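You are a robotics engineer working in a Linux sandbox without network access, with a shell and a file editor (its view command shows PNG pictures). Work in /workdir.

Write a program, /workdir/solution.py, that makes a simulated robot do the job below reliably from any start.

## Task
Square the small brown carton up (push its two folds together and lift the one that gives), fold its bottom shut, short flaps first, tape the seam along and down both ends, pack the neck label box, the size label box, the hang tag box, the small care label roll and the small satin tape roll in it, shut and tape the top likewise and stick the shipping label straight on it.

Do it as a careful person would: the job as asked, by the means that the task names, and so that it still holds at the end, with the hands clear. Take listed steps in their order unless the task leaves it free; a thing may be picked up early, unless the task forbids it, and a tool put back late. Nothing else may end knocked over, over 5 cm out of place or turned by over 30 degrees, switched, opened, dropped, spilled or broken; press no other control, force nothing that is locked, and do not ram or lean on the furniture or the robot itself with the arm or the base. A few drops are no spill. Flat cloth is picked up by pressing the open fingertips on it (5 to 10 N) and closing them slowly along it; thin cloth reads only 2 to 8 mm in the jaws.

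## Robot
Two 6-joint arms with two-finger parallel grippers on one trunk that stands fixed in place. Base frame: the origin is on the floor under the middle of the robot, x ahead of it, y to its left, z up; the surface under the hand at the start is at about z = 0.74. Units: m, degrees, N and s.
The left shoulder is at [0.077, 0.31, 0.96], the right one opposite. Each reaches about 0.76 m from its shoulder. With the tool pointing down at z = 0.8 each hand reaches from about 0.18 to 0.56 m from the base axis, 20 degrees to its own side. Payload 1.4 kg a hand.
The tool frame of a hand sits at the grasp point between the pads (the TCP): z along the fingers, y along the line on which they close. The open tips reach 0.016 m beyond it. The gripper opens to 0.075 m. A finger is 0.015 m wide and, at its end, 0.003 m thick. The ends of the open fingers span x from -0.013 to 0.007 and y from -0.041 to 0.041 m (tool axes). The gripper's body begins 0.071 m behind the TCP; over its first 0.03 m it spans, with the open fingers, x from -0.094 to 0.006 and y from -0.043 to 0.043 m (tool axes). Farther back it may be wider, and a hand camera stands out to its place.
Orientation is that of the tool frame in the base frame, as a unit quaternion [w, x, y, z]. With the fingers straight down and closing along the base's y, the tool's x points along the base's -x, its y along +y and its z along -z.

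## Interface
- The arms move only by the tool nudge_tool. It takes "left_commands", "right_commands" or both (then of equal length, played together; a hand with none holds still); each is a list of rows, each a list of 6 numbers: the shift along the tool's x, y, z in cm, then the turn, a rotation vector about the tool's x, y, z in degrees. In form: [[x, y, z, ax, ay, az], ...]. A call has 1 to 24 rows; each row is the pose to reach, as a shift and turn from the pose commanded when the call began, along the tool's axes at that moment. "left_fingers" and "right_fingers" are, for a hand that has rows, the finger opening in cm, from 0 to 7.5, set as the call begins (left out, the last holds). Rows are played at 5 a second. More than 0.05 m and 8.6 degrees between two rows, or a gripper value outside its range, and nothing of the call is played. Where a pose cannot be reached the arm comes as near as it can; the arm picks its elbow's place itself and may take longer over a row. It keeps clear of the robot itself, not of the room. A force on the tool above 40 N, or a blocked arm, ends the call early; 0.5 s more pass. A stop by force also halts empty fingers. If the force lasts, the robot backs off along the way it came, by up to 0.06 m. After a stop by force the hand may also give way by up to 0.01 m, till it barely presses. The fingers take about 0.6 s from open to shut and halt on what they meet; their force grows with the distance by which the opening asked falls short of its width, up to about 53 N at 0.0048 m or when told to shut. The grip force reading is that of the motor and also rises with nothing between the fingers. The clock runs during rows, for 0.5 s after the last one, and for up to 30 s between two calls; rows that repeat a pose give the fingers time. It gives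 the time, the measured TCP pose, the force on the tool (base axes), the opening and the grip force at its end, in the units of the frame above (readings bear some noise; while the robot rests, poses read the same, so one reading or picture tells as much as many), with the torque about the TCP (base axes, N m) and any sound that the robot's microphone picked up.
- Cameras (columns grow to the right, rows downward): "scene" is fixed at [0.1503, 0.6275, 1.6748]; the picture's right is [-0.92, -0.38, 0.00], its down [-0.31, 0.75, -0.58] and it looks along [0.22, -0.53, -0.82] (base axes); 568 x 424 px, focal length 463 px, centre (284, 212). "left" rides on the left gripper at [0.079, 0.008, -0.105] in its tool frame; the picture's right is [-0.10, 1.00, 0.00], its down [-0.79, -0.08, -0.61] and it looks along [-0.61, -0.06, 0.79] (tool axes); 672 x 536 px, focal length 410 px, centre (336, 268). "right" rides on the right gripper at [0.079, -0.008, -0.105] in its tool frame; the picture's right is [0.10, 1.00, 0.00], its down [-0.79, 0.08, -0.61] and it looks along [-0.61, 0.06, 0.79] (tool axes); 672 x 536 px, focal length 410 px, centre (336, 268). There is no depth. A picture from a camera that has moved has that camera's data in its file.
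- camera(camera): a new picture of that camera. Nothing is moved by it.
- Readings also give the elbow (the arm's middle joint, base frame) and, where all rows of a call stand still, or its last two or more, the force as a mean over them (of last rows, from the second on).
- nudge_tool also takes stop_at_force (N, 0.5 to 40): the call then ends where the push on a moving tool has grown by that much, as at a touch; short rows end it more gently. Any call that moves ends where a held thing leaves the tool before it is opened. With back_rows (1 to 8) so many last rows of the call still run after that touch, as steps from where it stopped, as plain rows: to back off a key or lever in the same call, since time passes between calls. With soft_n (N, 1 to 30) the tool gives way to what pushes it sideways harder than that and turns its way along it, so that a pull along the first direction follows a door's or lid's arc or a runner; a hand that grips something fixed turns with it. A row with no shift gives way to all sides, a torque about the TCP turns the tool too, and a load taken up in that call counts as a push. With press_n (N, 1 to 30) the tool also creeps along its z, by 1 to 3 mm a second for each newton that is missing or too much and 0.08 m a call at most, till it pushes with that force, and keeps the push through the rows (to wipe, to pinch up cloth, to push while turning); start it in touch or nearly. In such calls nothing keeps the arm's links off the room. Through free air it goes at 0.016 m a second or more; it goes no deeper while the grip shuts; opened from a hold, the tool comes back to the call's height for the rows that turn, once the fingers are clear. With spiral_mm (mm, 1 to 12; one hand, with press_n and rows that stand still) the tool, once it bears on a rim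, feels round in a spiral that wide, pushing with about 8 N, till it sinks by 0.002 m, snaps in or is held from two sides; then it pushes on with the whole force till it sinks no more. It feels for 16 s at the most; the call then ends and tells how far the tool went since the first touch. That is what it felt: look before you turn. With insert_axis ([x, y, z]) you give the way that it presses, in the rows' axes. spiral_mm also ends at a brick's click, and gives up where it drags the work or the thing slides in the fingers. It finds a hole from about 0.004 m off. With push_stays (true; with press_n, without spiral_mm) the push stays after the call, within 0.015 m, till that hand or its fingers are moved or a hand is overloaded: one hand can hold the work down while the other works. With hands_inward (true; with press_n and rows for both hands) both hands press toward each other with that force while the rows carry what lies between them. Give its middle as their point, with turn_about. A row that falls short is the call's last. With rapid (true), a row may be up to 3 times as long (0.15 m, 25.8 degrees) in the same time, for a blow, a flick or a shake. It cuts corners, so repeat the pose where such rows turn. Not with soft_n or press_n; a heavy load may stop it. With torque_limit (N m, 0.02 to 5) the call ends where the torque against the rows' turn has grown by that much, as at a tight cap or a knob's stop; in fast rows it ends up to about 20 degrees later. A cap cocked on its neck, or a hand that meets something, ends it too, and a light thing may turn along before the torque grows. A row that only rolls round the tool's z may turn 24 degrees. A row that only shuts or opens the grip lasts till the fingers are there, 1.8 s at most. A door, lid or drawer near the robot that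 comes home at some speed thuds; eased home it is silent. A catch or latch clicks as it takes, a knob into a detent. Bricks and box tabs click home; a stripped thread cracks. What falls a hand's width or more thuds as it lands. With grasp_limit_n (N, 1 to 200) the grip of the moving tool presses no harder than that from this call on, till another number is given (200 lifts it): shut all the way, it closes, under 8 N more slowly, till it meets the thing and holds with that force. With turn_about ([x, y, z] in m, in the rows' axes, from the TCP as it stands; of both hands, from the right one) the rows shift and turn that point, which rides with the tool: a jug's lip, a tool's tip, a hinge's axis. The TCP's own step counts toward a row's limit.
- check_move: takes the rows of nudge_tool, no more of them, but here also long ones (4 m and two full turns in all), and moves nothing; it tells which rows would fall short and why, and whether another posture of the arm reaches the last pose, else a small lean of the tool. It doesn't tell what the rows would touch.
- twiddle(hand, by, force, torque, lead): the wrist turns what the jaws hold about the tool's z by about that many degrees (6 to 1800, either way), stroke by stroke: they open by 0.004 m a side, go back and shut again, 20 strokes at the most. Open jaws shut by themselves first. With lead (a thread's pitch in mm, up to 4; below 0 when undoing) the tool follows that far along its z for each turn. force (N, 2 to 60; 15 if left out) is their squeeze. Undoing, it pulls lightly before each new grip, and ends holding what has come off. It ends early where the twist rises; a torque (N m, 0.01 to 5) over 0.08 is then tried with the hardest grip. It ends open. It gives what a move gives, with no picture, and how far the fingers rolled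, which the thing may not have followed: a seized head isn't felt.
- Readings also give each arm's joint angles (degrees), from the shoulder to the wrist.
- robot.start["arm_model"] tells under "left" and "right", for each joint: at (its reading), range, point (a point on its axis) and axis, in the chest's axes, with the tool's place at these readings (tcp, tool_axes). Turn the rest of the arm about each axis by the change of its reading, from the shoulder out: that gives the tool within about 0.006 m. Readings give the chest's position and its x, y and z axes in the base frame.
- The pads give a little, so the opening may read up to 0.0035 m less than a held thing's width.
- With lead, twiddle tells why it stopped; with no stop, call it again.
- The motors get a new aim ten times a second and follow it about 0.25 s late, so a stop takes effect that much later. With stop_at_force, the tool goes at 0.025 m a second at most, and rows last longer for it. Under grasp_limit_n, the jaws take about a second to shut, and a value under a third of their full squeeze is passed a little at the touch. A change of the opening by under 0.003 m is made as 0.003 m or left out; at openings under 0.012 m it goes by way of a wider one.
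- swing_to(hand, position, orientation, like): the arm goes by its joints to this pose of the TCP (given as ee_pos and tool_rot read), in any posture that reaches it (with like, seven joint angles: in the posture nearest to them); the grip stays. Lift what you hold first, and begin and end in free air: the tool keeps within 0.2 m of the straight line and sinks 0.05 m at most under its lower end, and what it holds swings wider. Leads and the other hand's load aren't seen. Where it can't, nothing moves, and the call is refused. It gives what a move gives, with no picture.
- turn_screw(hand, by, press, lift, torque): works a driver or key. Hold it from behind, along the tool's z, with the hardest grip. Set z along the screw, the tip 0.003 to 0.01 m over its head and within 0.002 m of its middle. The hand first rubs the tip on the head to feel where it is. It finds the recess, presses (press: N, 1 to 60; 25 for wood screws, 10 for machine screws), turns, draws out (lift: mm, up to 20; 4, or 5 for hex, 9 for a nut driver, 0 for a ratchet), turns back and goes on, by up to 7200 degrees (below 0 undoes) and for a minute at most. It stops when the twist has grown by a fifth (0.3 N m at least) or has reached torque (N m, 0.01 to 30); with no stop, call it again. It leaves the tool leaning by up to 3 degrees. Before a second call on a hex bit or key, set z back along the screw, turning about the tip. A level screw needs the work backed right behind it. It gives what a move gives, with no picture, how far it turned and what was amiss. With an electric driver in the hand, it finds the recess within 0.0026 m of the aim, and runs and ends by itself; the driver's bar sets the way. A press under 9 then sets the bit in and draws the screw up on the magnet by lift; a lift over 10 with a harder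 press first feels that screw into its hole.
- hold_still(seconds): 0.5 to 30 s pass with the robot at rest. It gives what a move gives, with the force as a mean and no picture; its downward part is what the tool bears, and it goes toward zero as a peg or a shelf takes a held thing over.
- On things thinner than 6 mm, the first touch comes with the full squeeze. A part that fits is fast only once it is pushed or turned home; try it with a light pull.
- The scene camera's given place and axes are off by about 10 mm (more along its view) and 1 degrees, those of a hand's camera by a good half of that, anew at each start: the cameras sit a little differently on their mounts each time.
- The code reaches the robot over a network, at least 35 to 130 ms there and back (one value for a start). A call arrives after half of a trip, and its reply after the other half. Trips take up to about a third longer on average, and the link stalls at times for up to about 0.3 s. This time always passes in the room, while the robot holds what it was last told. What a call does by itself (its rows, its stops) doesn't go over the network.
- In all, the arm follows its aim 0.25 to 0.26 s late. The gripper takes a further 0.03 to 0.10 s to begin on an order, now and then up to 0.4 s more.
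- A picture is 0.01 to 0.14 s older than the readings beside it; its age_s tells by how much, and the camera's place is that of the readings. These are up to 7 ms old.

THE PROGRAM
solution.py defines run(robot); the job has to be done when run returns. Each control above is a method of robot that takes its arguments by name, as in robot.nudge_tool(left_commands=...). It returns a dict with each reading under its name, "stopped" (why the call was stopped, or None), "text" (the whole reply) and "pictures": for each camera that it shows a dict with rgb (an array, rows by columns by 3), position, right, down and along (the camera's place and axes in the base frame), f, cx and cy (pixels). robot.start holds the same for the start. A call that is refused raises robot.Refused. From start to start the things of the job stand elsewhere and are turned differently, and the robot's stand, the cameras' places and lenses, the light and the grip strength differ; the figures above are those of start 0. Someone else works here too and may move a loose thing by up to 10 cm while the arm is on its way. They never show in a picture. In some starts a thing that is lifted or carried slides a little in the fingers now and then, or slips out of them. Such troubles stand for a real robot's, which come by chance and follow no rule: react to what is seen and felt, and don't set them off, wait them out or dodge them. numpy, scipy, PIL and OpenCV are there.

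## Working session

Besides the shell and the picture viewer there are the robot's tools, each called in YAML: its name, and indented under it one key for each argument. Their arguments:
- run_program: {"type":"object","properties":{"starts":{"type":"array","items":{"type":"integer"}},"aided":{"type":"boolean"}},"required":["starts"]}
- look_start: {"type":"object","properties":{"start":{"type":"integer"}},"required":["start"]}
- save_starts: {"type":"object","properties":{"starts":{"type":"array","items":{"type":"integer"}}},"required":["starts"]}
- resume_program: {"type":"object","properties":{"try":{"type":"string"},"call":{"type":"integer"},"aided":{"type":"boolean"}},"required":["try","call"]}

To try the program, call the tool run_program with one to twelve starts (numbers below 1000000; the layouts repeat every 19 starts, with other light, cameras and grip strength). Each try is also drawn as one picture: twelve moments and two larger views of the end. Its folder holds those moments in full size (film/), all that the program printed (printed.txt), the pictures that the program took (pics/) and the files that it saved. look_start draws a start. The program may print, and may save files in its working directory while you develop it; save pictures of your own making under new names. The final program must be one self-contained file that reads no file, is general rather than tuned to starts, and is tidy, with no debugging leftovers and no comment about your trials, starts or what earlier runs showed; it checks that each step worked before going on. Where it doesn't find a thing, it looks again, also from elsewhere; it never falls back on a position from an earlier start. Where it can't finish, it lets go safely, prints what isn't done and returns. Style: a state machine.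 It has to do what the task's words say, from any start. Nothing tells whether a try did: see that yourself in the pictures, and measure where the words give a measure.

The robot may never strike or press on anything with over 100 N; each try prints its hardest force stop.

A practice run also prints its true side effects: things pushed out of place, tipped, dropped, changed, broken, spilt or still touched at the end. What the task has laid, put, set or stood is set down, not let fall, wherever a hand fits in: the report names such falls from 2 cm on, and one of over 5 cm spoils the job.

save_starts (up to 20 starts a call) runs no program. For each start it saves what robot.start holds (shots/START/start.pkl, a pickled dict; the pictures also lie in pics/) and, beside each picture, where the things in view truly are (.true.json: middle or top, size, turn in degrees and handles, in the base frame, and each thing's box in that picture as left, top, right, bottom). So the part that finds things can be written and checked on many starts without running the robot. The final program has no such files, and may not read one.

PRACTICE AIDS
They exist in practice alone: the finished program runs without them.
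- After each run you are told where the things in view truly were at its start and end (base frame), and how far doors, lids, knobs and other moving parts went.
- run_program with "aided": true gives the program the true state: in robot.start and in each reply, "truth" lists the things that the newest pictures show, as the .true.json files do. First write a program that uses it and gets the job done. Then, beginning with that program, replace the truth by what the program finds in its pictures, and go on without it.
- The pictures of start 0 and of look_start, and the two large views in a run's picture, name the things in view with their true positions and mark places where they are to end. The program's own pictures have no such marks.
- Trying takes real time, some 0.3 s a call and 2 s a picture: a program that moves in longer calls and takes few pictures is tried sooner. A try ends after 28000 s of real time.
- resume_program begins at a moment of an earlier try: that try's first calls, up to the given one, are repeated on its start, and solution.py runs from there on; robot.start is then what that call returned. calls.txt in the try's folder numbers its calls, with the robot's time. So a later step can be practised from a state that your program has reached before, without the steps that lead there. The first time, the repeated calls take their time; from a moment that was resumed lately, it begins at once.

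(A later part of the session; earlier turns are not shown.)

```bash
cd /workdir && cat src/i_handling.py src/j_layout.py
```

```text
# ------------------------------------------------------------------------------ how the hands take the carton

DRAG_SPOTS = {'left': [(x, y) for y in (0.06, 0.0) for x in (-0.03, -0.08, 0.03, 0.09)],
              'right': [(x, y) for y in (-0.19, -0.14) for x in (0.0, -0.06, 0.05, 0.1)]}
OVERBEND, SPRUNG, HANGING = 112, 53, 44


def drag_poses(arm, blanks, spot, turn):
    """The fingertips on one spot of the flat carton, as it passes through these places."""
    points = [blank.over(*spot, 0.009) for blank in blanks]
    return [tip_at(down(arm.bearing(point) + turn, 14 * cos(turn), -14 * sin(turn)), point) for point in points]


def fence_pose(tube, wall):
    """The left fingertips against the left fold of the lying tube; the hand leans off the rising wall."""
    lean = np.interp(wall, (20, 60, 100), (-13, -30, -52))
    return tip_at(down(tube.yaw, 0, lean), tube.over(0, LENGTH / 2 + 0.005, 0.001))


def arc_pose(tube, wall):
    """The right fingertips beside the right fold, which rises on an arc."""
    lean, out, low = (np.interp(wall, (2, 7, 30, 70, 130), values)
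                      for values in ((-8, -8, 0, 12, 30), (6, 6, 5, 4, 12), (8, 6, 10, 16, 16)))
    fold = vec(0, -LENGTH / 2 - WIDTH * cos(wall), CARD + WIDTH * sin(wall))
    return tip_at(down(tube.yaw, 0, lean), tube.over(*(fold - vec(0, out, low) / 1000)))


def righting_poses(tube, stood, slant):
    """The way in to the upper bottom flap of the lying tube, and the swing that stands it up."""
    def hand(pitch, yaw, point):
        return tip_at(rot_z(yaw) @ rot(EY, pitch) @ rot_z(slant) @ axes(EX, -EY), point)

    start = tube.over(-0.097, -WIDTH * cos(tube.wall), 1.5 * CARD + WIDTH * sin(tube.wall))
    end = stood.at(*stood.across / 2)
    entry = [hand(35, tube.yaw, start + tube.toward(d)) for d in ((-0.06, 0, 0.04), (-0.035, -0.01, 0), ZERO)]
    swing = [hand(35, tube.yaw, start + EZ * 0.045)]
    for pitch, height in ((42, 0.24), (60, 0.275), (80, 0.265), (93, 0.245), (93, 0.222)):
        share = np.interp(pitch, (35, 80), (0, 1))
        x, y, _ = start + (end - start) * share
        swing.append(hand(pitch, tube.yaw + (stood.yaw - tube.yaw) * share, vec(x, y, TABLE + height)))
    return entry, swing


def pinch_pose(arm, carton, lift=0.0):
    """The fingers about the standing short flap on the arm's side."""
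    point = carton.at(0, arm.side * (LENGTH + CARD) / 2, SHORT_HINGE + FLAP - 0.028 + lift)
    return tip_at(down(carton.yaw + carton.wall - 90, 35), point)


def passing(start, end, step=0.015, turn=4.0):
    """The states through which a carton passes, the last one included."""
    def state(carton):
        return vec(carton.x, carton.y, carton.yaw, carton.yaw + carton.wall)

    return [replace(end.placed(values), wall=values[3] - values[2])
            for values in steps(state(start), state(end), vec(step, step, turn, turn))]


def sheared(stood):
    """The standing tube pushed past square, to the stop of its folds, so that it then stays square."""
    return replace(stood, x=stood.x + 0.027, y=stood.y + 0.01, yaw=stood.yaw - 33, wall=138.0)


@dataclass(frozen=True)
class Fold:
    """Folds a flap by pressing the slanted edge of the shut fingers down on its free edge.

    The push is nearly vertical, so it pins the carton rather than shoving it. Lean, pitch and force are
    given at the flap angles KNOTS.
    """
    flap: str
    along: float
    leans: tuple
    pitches: tuple
    forces: tuple
    KNOTS, TILTS, EDGE = (0, 17, 45, 58, 80, 92), (16, 18, 20, 18, 6, 0), 0.021

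    @property
    def short(self):
        return self.flap in ('left', 'right')

    def point(self, angle, out):
        """A point on the outside of the flap, that far from its hinge."""
        o = FLAPS[self.flap]
        span, hinge, way = (LENGTH, SHORT_HINGE, EX) if self.short else (WIDTH, LONG_HINGE, EY)
        return (o * (span + CARD) / 2 + EZ * hinge + way * self.along
                + (EZ * cos(angle) - o * sin(angle)) * out + (o * cos(angle) + EZ * sin(angle)) * 0.002)

    def pose(self, carton, angle):
        o = FLAPS[self.flap]
        lean, pitch = (np.interp(angle, self.KNOTS, values) for values in (self.leans, self.pitches))
        R = rot(-EY if self.short else -EX, pitch) @ axes(o * sin(lean) - EZ * cos(lean), o)
        lower = -np.sign(R[2, 1]) * min(1, pitch / 10)
        slant = vec(-0.677, 0.13 * lower, -0.736)
        rise, run = R @ slant @ EZ, -R @ slant @ o
        flush, out = 90 - azimuth((run, rise)), FLAP - self.EDGE * math.hypot(run, rise)
        touch = self.point(min(angle, flush), FLAP) + self.point(max(angle, flush), out) - self.point(flush, out)
        return carton.frame @ pose(R, touch - R @ (vec(-0.003, 0.003 * lower, 0.017) + self.EDGE * slant))

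    def push(self, carton, angle):
        tilt, force = (np.interp(angle, self.KNOTS, values) for values in (self.TILTS, self.forces))
        return carton.toward(-FLAPS[self.flap] * sin(tilt) - EZ * cos(tilt)) * force

    def press(self, arm, carton, start, end):
        angles = steps(start, end, 6.5)
        return arm.along([self.pose(carton, a) for a in angles], [self.push(carton, a) for a in angles])


RIGHT_FOLD = Fold('right', 0.01, (26,) * 6, (24, 22, 18.5, 17, 14.5, 12.5), (2.5, 5, 3.5, 3.5, 3.5, 3.5))
LEFT_FOLD = Fold('left', -0.02, (30, 30, 30, 30, 34, 37), (18, 15, 9.5, 7, 3, 3), (2.5, 5, 3.5, 3.5, 6, 6))
BRIDGE = Fold('left', -0.017, (31,) * 6, (6,) * 6, (3.5,) * 6)
FAR_FOLD = Fold('far', 0.08, (3, 3, 3, -0.5, -6.5, -8), (57, 57, 57, 54, 48, 47), (4, 8.5, 5.5, 5.5, 6.2, 7))
NEAR_FOLD = Fold('near', 0.055, (21, 21, 21, 22, 31, 35.5), (25, 25, 21, 18, 12, 12), (4.8, 10, 6.6, 6.6, 7.4, 8.4))


def pin_pose(carton):
    """The right fingertips on the far flap, to keep it shut while the near one is folded."""
    return tip_at(down(carton.yaw, 38, 30), carton.at(0.035, -0.085, LID))


def cage_pose(arm, carton, out=0.0, up=0.0):
    """The half open fingers about a corner of the shut carton; the two hands take opposite corners."""
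    pitch, inset = (22, 0.013) if arm.side > 0 else (31, 0.011)
    corner = vec(-WIDTH / 2 - CARD, LENGTH / 2 + CARD, 0) + unit(EX - EY) * (inset - out)
    point = carton.at(*corner * arm.side + EZ * (LID - 0.019 + up))
    return tip_at(rot(rot_z(arm.bearing(point)) @ -EY, pitch) @ down(carton.yaw - 45), point)


SPIT_GRIP, SPIT_CLEAR, SPIT_DOWN, SPIT_ROLL = 0.105, 0.15, 0.074, 165


def spit_pose(arm, carton, height, roll, out=0.0):
    """The shut fingertips on an end wall, by which the hands roll the carton over as on a spit."""
    z = -arm.side * EY * cos(15) + (EX * sin(55) - EZ * cos(55)) * sin(15)
    R = rot_z(carton.yaw) @ axes(z, rot(EY, roll - 60) @ -EZ)
    return tip_at(R, carton.over(0, arm.side * (LENGTH / 2 + CARD + out), height))


# ------------------------------------------------------------------- how they take the gun, goods and label

HOVER = 0.045
TURNING_GRIP = pose(rot(EY, -12) @ np.diag([-1.0, 1, -1]), (-0.085, -0.019, -0.003))
TAPING_GRIP = pose(np.diag([1.0, -1, -1]), (-0.037, -0.019, -0.005))
ROLLER = vec(0.1415, -0.0505, 0)
GUN_LOAD, GUN_SAG, HANDLE = (0.45, vec(0.062, -0.01, 0)), vec(0.002, 0.002, 0.007), 0.022
GUN_BALLS = np.array([(*apply(inverse(TAPING_GRIP), ball[:3]), ball[3]) for ball in (
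    *((0.038 + 0.03 * cos(a), 0.008 + 0.03 * sin(a), 0, 0.03) for a in range(0, 360, 60)),
    *((*ROLLER[:2], z, 0.014) for z in (-0.015, 0.015)), (0.12, -0.03, 0, 0.028),
    *((x, -0.019, 0, 0.02) for x in (-0.14, -0.11, -0.08, -0.05)))])

# The roller's way: its place along the seam and over the top, the gun's lean, and the push along and up.
TAPE_RISE = np.array([(-0.16, 0, -10, 0, 0), (-0.14, -0.039, -10, 0, 0), (-0.1255, -0.039, -10, 1, 0),
                      (-0.1255, -0.039, -10, 4, 0), (-0.1255, -0.004, -8, 3, 0), (-0.1255, 0.016, -5, 0, 0),
                      (-0.11, 0.02, 0, 0, 0), (-0.108, 0.012, 0, 0, -5), (-0.03, 0.012, 5, 1, -5)])
TAPE_FALL = np.array([TAPE_RISE[-1], (0.03, 0.012, 20, 0, -5), (0.07, 0.012, 54, 0, -5), (0.1, 0.012, 54, 0, -5),
                      (0.112, 0.012, 54, 0, -3), (0.13, 0.004, 54, 0, 0), (0.13, -0.01, 54, 0, 0),
                      (0.1255, -0.01, 54, -4.5, -1), (0.1255, -0.043, 54, -4.5, 0)])
TAPE_CUT = np.array([TAPE_FALL[-1], (0.1255, -0.043, 54, 0, 0), (0.15, -0.043, 54, 0, 0), (0.17, 0.05, 20, 0, 0)])


def taping_pose(carton, along, over, lean):
    R = np.column_stack([(0, -sin(lean), -cos(lean)), (0, -cos(lean), sin(lean)), -EX])
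    return shifted(carton.frame @ pose(R, vec(0, along, LID + over) - R @ ROLLER) @ TAPING_GRIP, GUN_SAG)


def rolling(arm, carton, way, step):
    rows = [row for a, b in zip(way, way[1:]) for row in steps(a, b, vec(step, step, 5, 9, 9))]
    poses = [taping_pose(carton, *row[:3]) for row in rows]
    forces = [carton.toward((0, *row[3:])) for row in rows]
    lever = apply(inverse(TAPING_GRIP), ROLLER)
    return arm.along(poses, [np.r_[force, np.cross(T[:3, :3] @ lever, force)] for T, force in zip(poses, forces)])


def anchor_poses(carton):
    """Ways for the left hand to pin the carton beside the seam while the gun rolls down the left end."""
    return [tip_at(down(carton.yaw + yaw, pitch) @ rot_z(roll), carton.at(0.056, 0.08, LID))
            for yaw in (-120, -135, -105) for pitch in (55, 63, 45) for roll in (0, -20, 20, -40, 40)]


@dataclass(frozen=True)
class Grasp:
    """A hand about a good, across its width; the fingers point along its x, that far beyond its middle.

    A hand that comes askew turns the good into line as it shuts.
    """
    arm: Arm
    good: Good
    pitch: float
    offset: float = 0.0
    skew: float = 0.0

    @property
    def opening(self):
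        return OPEN if self.skew else min(OPEN, self.good.size[1] + 0.022)

    def aligned(self, good):
        x, y, _ = good.over(self.offset, 0, 0) - rot_z(good.yaw + self.skew) @ EX * self.offset
        return good.placed((x, y, good.yaw + self.skew))

    def pose(self, good):
        point = good.at(self.offset + 0.007 * math.tan(rad(max(self.pitch, 0))), 0, good.size[2] - 0.016)
        return tip_at(down(good.yaw, self.pitch), point)

    def reach(self, good=None):
        T = self.pose(good or self.aligned(self.good))
        return Reach(self.arm, [T, raised(T, 0.03)], self.opening, gap=0.006)


@dataclass(frozen=True)
class Berth:
    """A good's place on the carton's middle line: how far right of its middle and how far above its floor."""
    along: float
    layer: float
    pitch: float
    offset: float

    def holding(self, good, carton):
        x, y, z = carton.over(0, -self.along, 2 * CARD + 0.0005 + self.layer)
        return replace(good, x=x, y=y, yaw=carton.yaw - 90, base=z)


BERTHS = {'neck label box': Berth(0.058, 0, 46, 0.018), 'size label box': Berth(0.069, 0.034, 46, 0.007),
          'hang tag box': Berth(-0.044, 0, -3, 0.031), 'care label roll': Berth(-0.004, 0.036, 3, 0),
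          'satin tape roll': Berth(-0.066, 0.036, -7, 0)}


def threaded(arm, start, width, held, carton):
    """Poses from inside the carton up past its standing flaps, each as clear of them as reach allows."""
    changes = np.array(list(itertools.product(np.linspace(-1, 1, 5), (-1, 0, 1), np.linspace(-1, 1, 5), (-1, 0, 1))))
    ahead, aside, boxes, poses = carton.toward(EY), carton.toward(EX), carton.boxes()[:8], [start]
    shifts = changes[:, :2] @ (0.01 * ahead, 0.004 * aside) + EZ * 0.018
    turns = turned(changes[:, 2:] @ (5 * aside, 2 * ahead))
    while poses[-1][2, 3] < TABLE + 0.235:
        R, p = turns @ poses[-1][:3, :3], poses[-1][:3, 3] + shifts
        Q, room = arm.solve(R, p)
        gaps = box_gaps(*arm.balls(Q, width, held), boxes).min(1)
        merit = (np.minimum(gaps, 0.016) / 0.003 + np.minimum(room, 12) / 2
                 + np.minimum(arm.solve(R, p + EZ * 0.04)[1], 12) / 8 - 0.1 * (changes ** 2).sum(1))
        poses.append(pose(R[np.argmax(merit)], p[np.argmax(merit)]))
    return poses


LABEL_PINCH, LABEL_ACROSS = 0.018, 0.038


def peeling_poses(label, slant):
    """The way in to the overhanging end of the label, and the way off the feeder with it."""
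    R = rot_z(label.yaw + slant) @ rot(EY, 18) @ axes(EX, EY)
    return [tip_at(R, label.at(LABEL_PINCH - 0.05 - back, 0, up))
            for back, up in ((0.045, 0), (0, 0), (0.04, 0.02), (0.09, 0.06))]


def laying_pose(carton, slant, up):
    """The right hand holding the label aslant, with its free end on the far flap."""
    R, free = rot_z(carton.yaw + 90) @ rot(EY, 28) @ rot_z(slant) @ axes(EX, EY), 0.1 - LABEL_PINCH
    return tip_at(R, carton.at(LABEL_ACROSS, 0.05 - free * cos(28), LID + free * sin(28) + up))


def dab_pose(carton, along, across=0.0):
    return tip_at(down(carton.yaw - 90, 40), carton.at(LABEL_ACROSS + across, along, LID))
# --------------------------------------------------------------------------------- where each step takes place

SHIFTS = sorted(itertools.product(np.arange(-0.08, 0.061, 0.02), np.arange(-0.08, 0.161, 0.02), (0, -8, 8)))
GOODS_TOP = TABLE + 0.048


def gap(points, boxes):
    return box_gaps(points[None], 0.0, boxes).min()


def low(points):
    return KDTree(np.vstack([points[points[:, 2] < GOODS_TOP, :2], (9, 9)]))


def stood_up(blank):
    x, y, _ = blank.over(-0.037, 0.008, 0)
    return Carton(x, y, blank.yaw, 'inverted', HANGING)


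class Layout:
    """Chooses a station for each step, within reach and clear of what must stay."""

    def __init__(self, rig, scene, table):
        self.arms = self.left, self.right = rig.arms
        self.scene, self.table = scene, table
        gun = scene['tape gun']
        self.fixed = scene.boxes(scene['carton'], gun, *GOODS)
        self.parked = self.parking(gun)
        self.before, after = self.fixed + gun.boxes(), self.fixed + self.parked.boxes()
        self.blank = self.station(Carton(0.42, 0.01, -3), self.erecting, self.before)
        self.bottom = self.station(Carton(0.41, -0.02, 43, 'inverted', 90), self.closing, after)
        self.spit = self.station(Carton(0.39, 0.01, 0, 'inverted', 90), self.turning, after)
        self.top = self.station(Carton(0.41, -0.02, 43, 'upright', 90), self.closing, after)
        cartons = passing(sheared(stood_up(self.blank)), self.bottom) + passing(self.bottom, self.spit)
        points = [lattice(carton.boxes()) for carton in cartons]
        for cartons, reaches in (self.erecting(self.blank), self.closing(self.bottom), self.turning(self.spit)):
            points += [lattice(carton.boxes()) for carton in cartons] + [reach.points() for reach in reaches]
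        self.needed = np.vstack(points)

    def merit(self, cartons, reaches, boxes):
        points = lattice([box for carton in cartons for box in carton.boxes()], 0.04)
        value = min(1.0, gap(points, TRUNK + boxes) / 0.02,
                    1 + self.table.margin(np.array([carton.over(0, 0, 0) for carton in cartons])).min() / 0.04 - 3)
        return min([value] + [reach.ease(boxes) for reach in reaches])

    def station(self, nominal, script, boxes):
        def cost(carton):
            return 4 * math.dist(carton.place[:2], nominal.place[:2]) + abs(carton.yaw - nominal.yaw) / 60

        return easiest([nominal.placed(nominal.place + shift) for shift in SHIFTS],
                       lambda carton: self.merit(*script(carton), boxes), cost)[0]

    def erecting(self, blank):
        walls, stood = (2, 30, 70, OVERBEND), stood_up(blank)
        standing = [stood, replace(stood, yaw=stood.yaw - 5, wall=90.0), sheared(stood)]
        reaches = [Reach(self.left, [fence_pose(blank, wall) for wall in walls]),
                   Reach(self.right, [arc_pose(blank, wall) for wall in walls]),
                   Reach(self.right, sum(self.righting(replace(blank, wall=SPRUNG), stood), [])[2:], 0.05)]
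        reaches += [Reach(arm, [pinch_pose(arm, carton, 0.01) for carton in standing], 0.04) for arm in self.arms]
        return [replace(blank, wall=wall) for wall in walls] + standing, reaches

    def righting(self, tube, stood):
        def merit(parts):
            entry, swing = parts
            return min(self.right.room(entry[2:] + swing) / 8, 1, Reach(self.right, entry, 0.06).clearance([]))

        return max((righting_poses(tube, stood, slant) for slant in (30, 25, 35, 20, 40)), key=merit)

    def closing(self, carton):
        reaches = [Reach(arm, [pinch_pose(arm, carton, 0.01)], 0.04) for arm in self.arms]
        for arm, folds in ((self.right, (RIGHT_FOLD, LEFT_FOLD)), (self.left, (FAR_FOLD, NEAR_FOLD))):
            reaches += [Reach(arm, [fold.pose(carton, angle) for angle in (0, 20, 45, 95)])
                        for fold in folds]
        way = [*TAPE_RISE[[0, 1, 6]], *TAPE_FALL[[0, 2]], *TAPE_CUT[2:]]
        reaches += [Reach(self.right, [BRIDGE.pose(carton, 100), pin_pose(carton)]),
                    Reach(self.right, [taping_pose(carton, *row[:3]) for row in way], HANDLE, GUN_BALLS)]
        if carton.stance == 'inverted':
            reaches += self.caging(carton)
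        else:
            slant = self.label_slant(self.scene['shipping label'], carton)
            reaches += [Reach(self.right, [laying_pose(carton, slant, up) for up in (-0.008, 0.04)], 0.015)]
        return [carton], reaches

    def caging(self, carton):
        return [Reach(arm, [cage_pose(arm, carton), cage_pose(arm, carton, 0.015, 0.04)], 0.05) for arm in self.arms]

    def turning(self, carton):
        upright = replace(carton, stance='upright')
        stages = ((SPIT_GRIP, 0, 0.02), (SPIT_CLEAR, 0), (SPIT_CLEAR, 80), (SPIT_CLEAR, SPIT_ROLL),
                  (SPIT_DOWN, SPIT_ROLL), (SPIT_DOWN, SPIT_ROLL, 0.025))
        reaches = [Reach(arm, [spit_pose(arm, carton, *stage) for stage in stages]) for arm in self.arms]
        reaches += [Reach(arm, [pinch_pose(arm, upright, 0.01)], 0.04) for arm in self.arms]
        berths = [(good, BERTHS[good.name]) for good in GOODS]
        reaches.append(Reach(self.left, [Grasp(self.left, good, berth.pitch, berth.offset).pose(
            berth.holding(good, upright)) for good, berth in berths], 0.06))
        return [carton, upright], reaches + self.caging(carton)

    def label_slant(self, label, carton):
        """The angle at which the hand takes the label, so that it can both peel it off and lay it."""
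        boxes = self.scene.boxes(carton, label, self.scene['label feeder'], self.parked, *GOODS)
        boxes += self.parked.boxes() + carton.shut().boxes()

        def merit(slant):
            laying = [laying_pose(carton, slant, up) for up in (-0.008, 0.04)]
            return min(Reach(self.right, peeling_poses(label, slant), 0.03).ease(boxes), self.right.room(laying) / 6)

        return easiest(range(-60, 16, 15), merit, lambda slant: abs(slant + 30) / 200)[0]

    def parking(self, gun):
        """Where the gun waits, turned so that the wrist can take it the way round that taping needs."""
        shape = apply(inverse(gun.frame), lattice(gun.boxes()))

        def merit(place):
            grips = [place.frame @ grip for grip in (TURNING_GRIP, TAPING_GRIP)]
            value = min(Reach(self.right, grips + [raised(T, 0.05) for T in grips], 0.05).ease(self.fixed),
                        self.table.margin(place.at(0.04, 0, 0)) / 0.06,
                        1.5 + self.table.margin(apply(place.frame, shape)).min() / 0.06)
            way = [T @ inverse(TURNING_GRIP) for T in line(gun.frame @ TURNING_GRIP, grips[0], 0.03, 15)]
            return min(value, gap(np.vstack([apply(T, shape) for T in way]), self.fixed) / 0.025)

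        def cost(place):
            inward = apply(place.frame, shape)[:, 1].max() + 0.35
            return math.dist(place.place[:2], gun.place[:2]) + 4 * max(0, inward) + abs(place.yaw - gun.yaw) / 500

        spots = itertools.product(np.arange(-0.1, 0.53, 0.025), np.arange(-0.7, -0.39, 0.025))
        places = [Gun(x, y, gun.yaw + wrap(self.right.bearing(vec(x, y)) + turn - gun.yaw))
                  for x, y in spots for turn in (76, 90, -76)]
        return easiest(places, merit, cost)[0]

    def route(self, blank):
        """The places through which the flat carton is dragged to its station."""
        end = self.blank
        vias = (blank, replace(blank, yaw=end.yaw), replace(end, yaw=blank.yaw), replace(blank, y=end.y))
        routes = [passing(blank, via, turn=3) + passing(via, end, turn=3) for via in vias]
        return min(routes, key=lambda route: len(route) / 2000 + sum(
            max(0, 0.015 - gap(lattice(carton.boxes(), 0.04), self.before)) for carton in route))

    def keep_out(self, blank):
        """The points near the table that the carton and the hands pass before the packing."""
        points = np.vstack([self.needed, *(lattice(carton.boxes()) for carton in (blank, *self.route(blank)))])
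        return low(points)

    def dragging(self, arm, route):
        options = [(k / 50 + abs(turn) / 200, drag_poses(arm, route, spot, turn))
                   for k, spot in enumerate(DRAG_SPOTS[arm.name]) for turn in (0, -45, 45)]
        return easiest(options, lambda option: Reach(arm, option[1]).ease(self.before),
                       lambda option: option[0])[0][1]

    def anchor(self, carton):
        """The way of pinning the carton that leaves most room for the gun and the arm that holds it."""
        way = self.right.joints([taping_pose(carton, *row[:3]) for row in (*TAPE_FALL, *TAPE_CUT[:-1])])
        passing_arm, walls = self.right.balls(way, HANDLE, GUN_BALLS), self.scene.boxes(carton)

        def merit(T):
            reach = Reach(self.left, [T])
            return min(reach.ease(FIXTURES + walls), ball_gaps(*reach.balls(), *passing_arm).min() / 0.025)

        return easiest(anchor_poses(carton), merit)[0]


def grasps(arm, good, boxes, pitches=(10, 25, -5, 40, 52, -20), offsets=(0.0,), skews=(0.0,)):
    """The ways in which an arm can take a good as it stands, the plainest first."""
    bearing = arm.bearing(good.place)
    along = bearing + wrap(good.yaw - bearing, 180)
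    yaws = [bearing + turn for turn in (0, -30, 30, -60, 60, -90, 90)] if good.round else [along, along + 180]
    for skew, offset, yaw, pitch in itertools.product(skews, offsets, yaws, pitches):
        grasp = Grasp(arm, replace(good, yaw=yaw), pitch, offset, skew)
        if grasp.reach().ease(boxes) > 0.6:
            yield grasp


class Stowage:
    """Keeps the goods that wait to be packed out of the way, and where the left hand can fetch them."""
    DIRECT, HANDY, AWKWARD, STRANDED = range(4)

    def __init__(self, layout, waiting, carton, keep_out=None):
        self.arms, self.scene, self.table = layout.arms, layout.scene, layout.table
        self.waiting, self.carton = [self.scene[name] for name in waiting], carton
        self.keep_out = keep_out or low(lattice(carton.boxes()))

    def later(self, good):
        """What is on the table when it is this good's turn."""
        packed = self.waiting[:[other.name for other in self.waiting].index(good.name) + 1]
        return self.scene.boxes(self.carton, *packed) + self.carton.boxes()

    def fetching(self, good, boxes):
        """How easily the good is then fetched, and the grasp."""
        berth, (left, right) = BERTHS[good.name], self.arms
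        for grade, ways in enumerate((grasps(left, good, boxes, [berth.pitch], [berth.offset]),
                                      grasps(left, good, boxes), grasps(right, good, boxes))):
            for grasp in ways:
                return grade, grasp
        return self.STRANDED, None

    def in_the_way(self, good):
        return self.keep_out.query(lattice(good.boxes())[:, :2])[0].min() < 0.016

    def misplaced(self):
        return [good for good in self.waiting
                if self.in_the_way(good) or self.fetching(good, self.later(good))[0] == self.STRANDED]

    def takings(self, good):
        """Some ways to take a good now, with either hand."""
        boxes, end = self.scene.boxes(good), good.size[0] / 2 - 0.014
        odd = {} if good.round else {'offsets': (0.0, -end, end), 'skews': (0, -15, 15, -25, 25)}
        ways = [grasp for arm in self.arms for grasp in itertools.islice(grasps(arm, good, boxes, **odd), 6)]
        return sorted(ways, key=lambda grasp: abs(grasp.skew) / 10 + bool(grasp.offset))

    def places(self, good):
        """Free places on the table for a good, turned in various ways."""
        left, boxes = self.arms[0], self.scene.boxes(good)
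        points = lattice(TRUNK[:1] + boxes)
        taken = KDTree(points[points[:, 2] < TABLE + 0.2, :2])
        spots = np.array(list(itertools.product(np.arange(0.2, 0.74, 0.02), np.arange(-0.4, 0.6, 0.02))))
        spots = spots[(self.table.margin(spots) > 0.03) & (taken.query(spots)[0] > 0.045)]
        for spot, turn in itertools.product(spots, (0,) if good.round else (0, -30, 30, -60, 60)):
            place = good.placed((*spot, left.bearing(spot) + turn))
            outline = place.solids()[0] if good.round else lattice(place.boxes(), 0.05)
            if taken.query(outline[:, :2])[0].min() > 0.026 and self.table.margin(outline).min() > 0.01:
                yield place

    def relocation(self, good):
        """A grasp and a better place for a good, or None."""
        def badness(place):
            if self.in_the_way(place):
                return 9
            hindering = any(lane.query(lattice(place.boxes())[:, :2])[0].min() < 0.015 for lane in lanes)
            return (0, 1, 2, 8)[self.fetching(place, later)[0]] + 1.5 * hindering

        def carrying(place):
            for grasp, turn in itertools.product(takings, (0, -40, 40) if good.round else (0, 180)):
                bearing = grasp.arm.bearing(place.place)
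                there = replace(place, yaw=bearing + turn + (0 if good.round else wrap(place.yaw - bearing, 180)))
                if grasp.reach(there).ease(now) > 0.8:
                    return grasp, there
            return None

        def merit(place):
            value = badness(place)
            return 1.0 - value if value < present and carrying(place) else -99.0

        def cost(place):
            return math.dist(place.place[:2], good.place[:2]) + 2 * max(0, 0.08 - self.table.margin(place.place))

        earlier = itertools.takewhile(lambda other: other.name != good.name, self.waiting)
        fetchings = [self.fetching(other, self.later(other))[1] for other in earlier if not self.in_the_way(other)]
        lanes = [low(grasp.reach().points()) for grasp in fetchings if grasp]
        now, later, takings = self.scene.boxes(good), self.later(good), self.takings(good)
        present, places = badness(good), list(self.places(good))
        place, value = easiest(places, merit, cost) if takings and places else (None, -99)
        return carrying(place) if value > -90 else None
```

```bash
cd /workdir && sed -n 1,260p src/k_job.py
```

```text
# ------------------------------------------------------------------------------------------------ the job

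def require(condition, trouble):
    if not condition:
        raise Setback(trouble)


def near(thing, other, distance, angle):
    return math.dist(thing.place[:2], other.place[:2]) < distance and abs(wrap(thing.yaw - other.yaw)) < angle


class Job:
    """The state machine. A state is a method that does one step and returns the next state."""
    SETBACKS, VISITS = 4, 30
    STEPS = ('carton squared up', 'bottom shut and taped', 'goods packed', 'top shut and taped', 'label stuck on',
             'tape gun put back')

    def __init__(self, robot):
        self.rig, self.scene = Rig(robot), Scene()
        self.eyes, self.layout = Eyes(self.rig, self.scene), None
        self.arms = self.left, self.right = self.rig.arms
        self.state, self.done = self.survey, set()
        self.setbacks, self.visits = collections.Counter(), collections.Counter()
        self.unpacked, self.gun_home, self.taken_at = [good.name for good in GOODS], None, {}

    def run(self):
        while self.state:
            self.step()
        missing = [step for step in self.STEPS if step not in self.done]
        print('Not done: ' + '; '.join(missing) if missing else 'The job is done.')

    def step(self):
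        name = self.state.__name__
        key = name, len(self.done), len(self.unpacked)
        self.visits[key] += 1
        try:
            require(self.visits[key] <= self.VISITS, 'no headway')
            self.state = self.state()
        except Setback as setback:
            print(f'{name}: {setback}')
            self.setbacks[key] += 1
            self.let_go()
            self.state = self.after_setback(name) if self.setbacks[key] <= self.SETBACKS else self.after_failure(name)

    def after_setback(self, name):
        """Most states look first and can simply be tried again; the others go by way of one that does."""
        detours = {'square_up': self.review_tube, 'stand_up': self.review_tube,
                   'fold_short_flaps': self.review_flaps, 'fold_far_flap': self.review_flaps,
                   'fold_near_flap': self.review_flaps, 'tape': self.review_flaps}
        return detours.get(name, self.state)

    def after_failure(self, name):
        if name == 'withdraw':
            return None
        return self.return_gun if self.gun_home and name != 'return_gun' else self.withdraw

    @property
    def carton(self):
        return self.scene['carton']

    @property
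    def station(self):
        return self.layout.bottom if self.carton.stance == 'inverted' else self.layout.top

    # Moves that several states use.

    def play(self, *motions, **options):
        self.rig.play(*motions, **options)

    def move(self, goals, grip=None, past=()):
        self.rig.travel(goals, self.scene.boxes(*past), grip)

    def lift(self, *arms, height=0.04):
        """Takes the push off and draws the hands up, and back if they cannot go straight up."""
        def way_out(arm):
            T = arm.goal
            ends = [shifted(raised(T, height * up), -T[:3, 2] * height * (1 - up)) for up in (1, 0.5, 0)]
            return next((end for end in ends if arm.room(end) > 2), ends[-1])

        self.play(*(arm.to(way_out(arm), push=[ZERO]) for arm in arms))

    def check_lag(self, arm, limit, trouble):
        require(np.linalg.norm(arm.lag) < limit, trouble)

    def take(self, arm, T, width, held, load=None, limit=200):
        """Goes down from the hover, grips, lifts and makes sure that the thing has come along."""
        self.play(arm.to(raised(T, 0.025), T))
        self.play(arm.stay(5, grip=0.0), grasp_limit_n=limit)
        require(abs(arm.width - width) < 0.007, 'the fingers did not close on the thing')
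        arm.held, arm.load, self.taken_at[arm] = held, load, T
        self.play(arm.to(raised(T, 0.05)))
        require(abs(arm.width - width) < 0.007, 'the thing slipped out')

    def release(self, arm, opening):
        arm.load = None
        self.play(arm.stay(1))
        self.play(arm.stay(3, grip=min(opening, OPEN)), grasp_limit_n=200)
        arm.held = None

    def put(self, arm, T, past=()):
        """Sets what the hand holds down on the table."""
        width = arm.width
        self.move({arm: raised(T, 0.05)}, past=past)
        require(abs(arm.width - width) < 0.007, 'the thing slipped out')
        self.play(arm.to(raised(T, 0.002), step=0.012))
        self.release(arm, width + 0.024)
        self.lift(arm, height=0.055)

    def let_go(self):
        for arm in self.arms:
            with contextlib.suppress(Setback):
                if arm.held is not None and arm.width > 0.01:
                    self.put(arm, self.taken_at[arm])
            arm.held = arm.load = None
        with contextlib.suppress(Setback):
            self.play(*(arm.stay(3, [ZERO], min(OPEN, arm.width + 0.015)) for arm in self.arms), grasp_limit_n=200)
        for arm in self.arms:
            with contextlib.suppress(Setback):
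                self.lift(arm)

    def pick(self, grasp):
        arm, good = grasp.arm, grasp.good
        other = self.rig.other(arm)
        self.move({arm: raised(grasp.pose(grasp.aligned(good)), HOVER), other: other.rest}, grasp.opening)
        good = grasp.aligned(self.eyes.glance(good, arm))
        T = grasp.pose(good)
        self.take(arm, T, good.size[1], good.balls(T), limit=15)
        return good

    def relocate(self, grasp, place):
        good = self.pick(grasp)
        self.put(grasp.arm, grasp.pose(place), [good])
        self.eyes.glance(self.scene.note(place), grasp.arm)

    # The states.

    def survey(self):
        for arm in self.arms:
            self.rig.synchronise(arm, 0.005)
        table = self.eyes.survey()
        self.layout = Layout(self.rig, self.scene, table)
        return self.clear_space

    def clear_space(self):
        """Moves the goods out of the room that the carton and the hands need."""
        packing = replace(self.layout.spit, stance='upright')
        stowage = Stowage(self.layout, self.unpacked, packing, self.layout.keep_out(self.carton))
        for good in stowage.misplaced():
            if relocation := stowage.relocation(good):
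                self.relocate(*relocation)
                return self.clear_space
            print(f'there is no better place for the {good.name} yet')
        return self.drag_blank

    def drag_blank(self):
        """Slides the flat carton to its station under the fingertips of both hands."""
        blank = self.eyes.look(self.carton, self.arms)
        if near(blank, self.layout.blank, 0.018, 6):
            return self.square_up
        route = [blank, *self.layout.route(blank)]
        ways = {arm: self.layout.dragging(arm, route) for arm in self.arms}
        self.move({arm: raised(way[0], 0.04) for arm, way in ways.items()}, 0.0)
        self.play(*(arm.to(way[0]) for arm, way in ways.items()))
        self.play(*(arm.stay(2, -4 * EZ) for arm in self.arms))
        strides = {arm: np.diff(np.array(way)[:, :3, 3], axis=0) for arm, way in ways.items()}
        self.scene.note(route[-1])
        self.play(*(arm.along(way[1:], [2.8 * d / max(np.linalg.norm(d), 0.004) - 4 * EZ for d in strides[arm]])
                    for arm, way in ways.items()))
        self.lift(*self.arms)
        return self.drag_blank

    def square_up(self):
        """Pushes the two folds together and lifts the right one, well past square since the card springs back."""
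        tube, left, right = self.carton, self.left, self.right
        inward = {arm: tube.toward(-EY * arm.side) for arm in self.arms}
        guides = {left: fence_pose, right: arc_pose}
        beside = {arm: shifted(guides[arm](tube, 2), -0.011 * inward[arm] - 0.001 * EZ) for arm in self.arms}
        self.move({arm: raised(T, 0.04) for arm, T in beside.items()}, 0.0)
        self.play(*(arm.to(T, step=0.012) for arm, T in beside.items()))
        self.play(*(arm.stay(2, -3.5 * EZ) for arm in self.arms))
        floor = {arm: np.clip(arm.lag[2], -0.004, 0.004) for arm in self.arms}

        def guided(arm, wall):
            return raised(guides[arm](tube, wall), floor[arm])

        def squeeze(arm, wall):
            return inward[arm] * np.interp(wall, (8, 14, 25, 50, 100), (25, 20, 8, 3, 2)) - EZ * (arm is left)

        self.play(*(arm.to(guided(arm, tube.wall), step=0.004, push=[2 * inward[arm]]) for arm in self.arms))
        self.play(*(arm.stay(8, squeeze(arm, tube.wall)) for arm in self.arms))
        stages = [tube.wall] + [wall for wall in (8, 14, 25, 50, OVERBEND) if wall > tube.wall + 1]
        for start, end in zip(stages, stages[1:]):
            walls = steps(start, end, 1.5 if end < 15 else 3)
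            self.play(*(arm.along([guided(arm, wall) for wall in walls], [squeeze(arm, wall) for wall in walls])
                        for arm in self.arms))
            require(right.lag @ inward[right] < 0.03, 'the fingertips slid off the fold')
        self.scene.note(replace(tube, wall=SPRUNG))
        self.rig.wait(1)
        self.play(right.along([guided(right, wall) for wall in steps(OVERBEND, 40, 4)], ZERO))
        self.play(*(arm.to(shifted(arm.goal, 0.04 * EZ - 0.05 * inward[arm]), push=[ZERO]) for arm in self.arms))
        return self.review_tube

    def review_tube(self):
        """Sees how far the tube has got: still flat, open, or standing."""
        stood = stood_up(self.layout.blank)
        lying = self.carton if self.carton.stance == 'lying' else replace(self.layout.blank, wall=SPRUNG)
        tube = self.eyes.look(self.carton, self.arms, [stood, replace(lying, wall=8.0), lying], wall=12)
        if tube.stance != 'lying':
            return self.bring_to_station
        if tube.wall > 38:
            return self.stand_up
        if tube.wall < 6:
            self.scene.note(replace(tube, wall=2.0))
            return self.drag_blank
        return self.square_up

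    def stand_up(self):
        """Pinches the upper bottom flap and swings the tube up to stand on its top flaps."""
        right, stood = self.right, stood_up(self.layout.blank)
        entry, swing = self.layout.righting(self.carton, stood)
        self.move({self.left: self.left.rest, right: entry[0]}, 0.06)
        self.play(right.to(*entry[1:], step=0.02))
        self.play(right.along(padded(line(entry[-1], swing[0], 0.012), 6), grip=0.0))
        require(right.width > 0.001, 'the fingers missed the flap')
        self.scene.note(stood)
        self.play(right.to(*swing[1:-1], step=0.018))
        self.play(right.to(swing[-1], step=0.01))
        self.play(right.stay(3, grip=0.04))
        self.play(right.to(shifted(swing[-1], EZ * 0.01 - swing[-1][:3, 2] * 0.04)))
        return self.review_tube

    def bring_to_station(self):
        """Carries the carton by its short flaps to where it is shut, and sets its corners square."""
        carton, station = self.carton, self.station
        if near(carton, station, 0.02, 6) and abs(carton.wall - 90) < 6:
            self.done.add('carton squared up')
            return self.park_gun
        lift, pull = (0.012, 2 * EZ) if carton.stance == 'upright' else (0.006, ZERO)
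        self.move({arm: pinch_pose(arm, carton, HOVER) for arm in self.arms}, 0.04)
        self.play(*(arm.to(pinch_pose(arm, carton)) for arm in self.arms))
        self.play(*(arm.stay(4, grip=0.0) for arm in self.arms))
        require(min(arm.width for arm in self.arms) > 0.001, 'the fingers missed a flap')
        self.play(*(arm.to(pinch_pose(arm, carton, lift), step=0.006, push=pull) for arm in self.arms))
        stops = [replace(station, wall=91.0)]
        if carton.wall < 80:
            stops.insert(0, sheared(stood_up(self.layout.blank)))
        for stop in stops:
            route = passing(self.carton, stop)
            self.scene.note(stop)
            self.play(*(arm.along([pinch_pose(arm, each, lift) for each in route]) for arm in self.arms))
            if stop is not stops[-1]:
                self.rig.wait(7)
        self.play(*(arm.to(pinch_pose(arm, self.carton), step=0.006, push=ZERO) for arm in self.arms))
        self.play(*(arm.stay(3, grip=0.04) for arm in self.arms))
        self.lift(*self.arms, height=HOVER)
        return self.review_station

    def review_station(self):
        self.eyes.look(self.carton, self.arms, wall=5)
        return self.bring_to_station
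```

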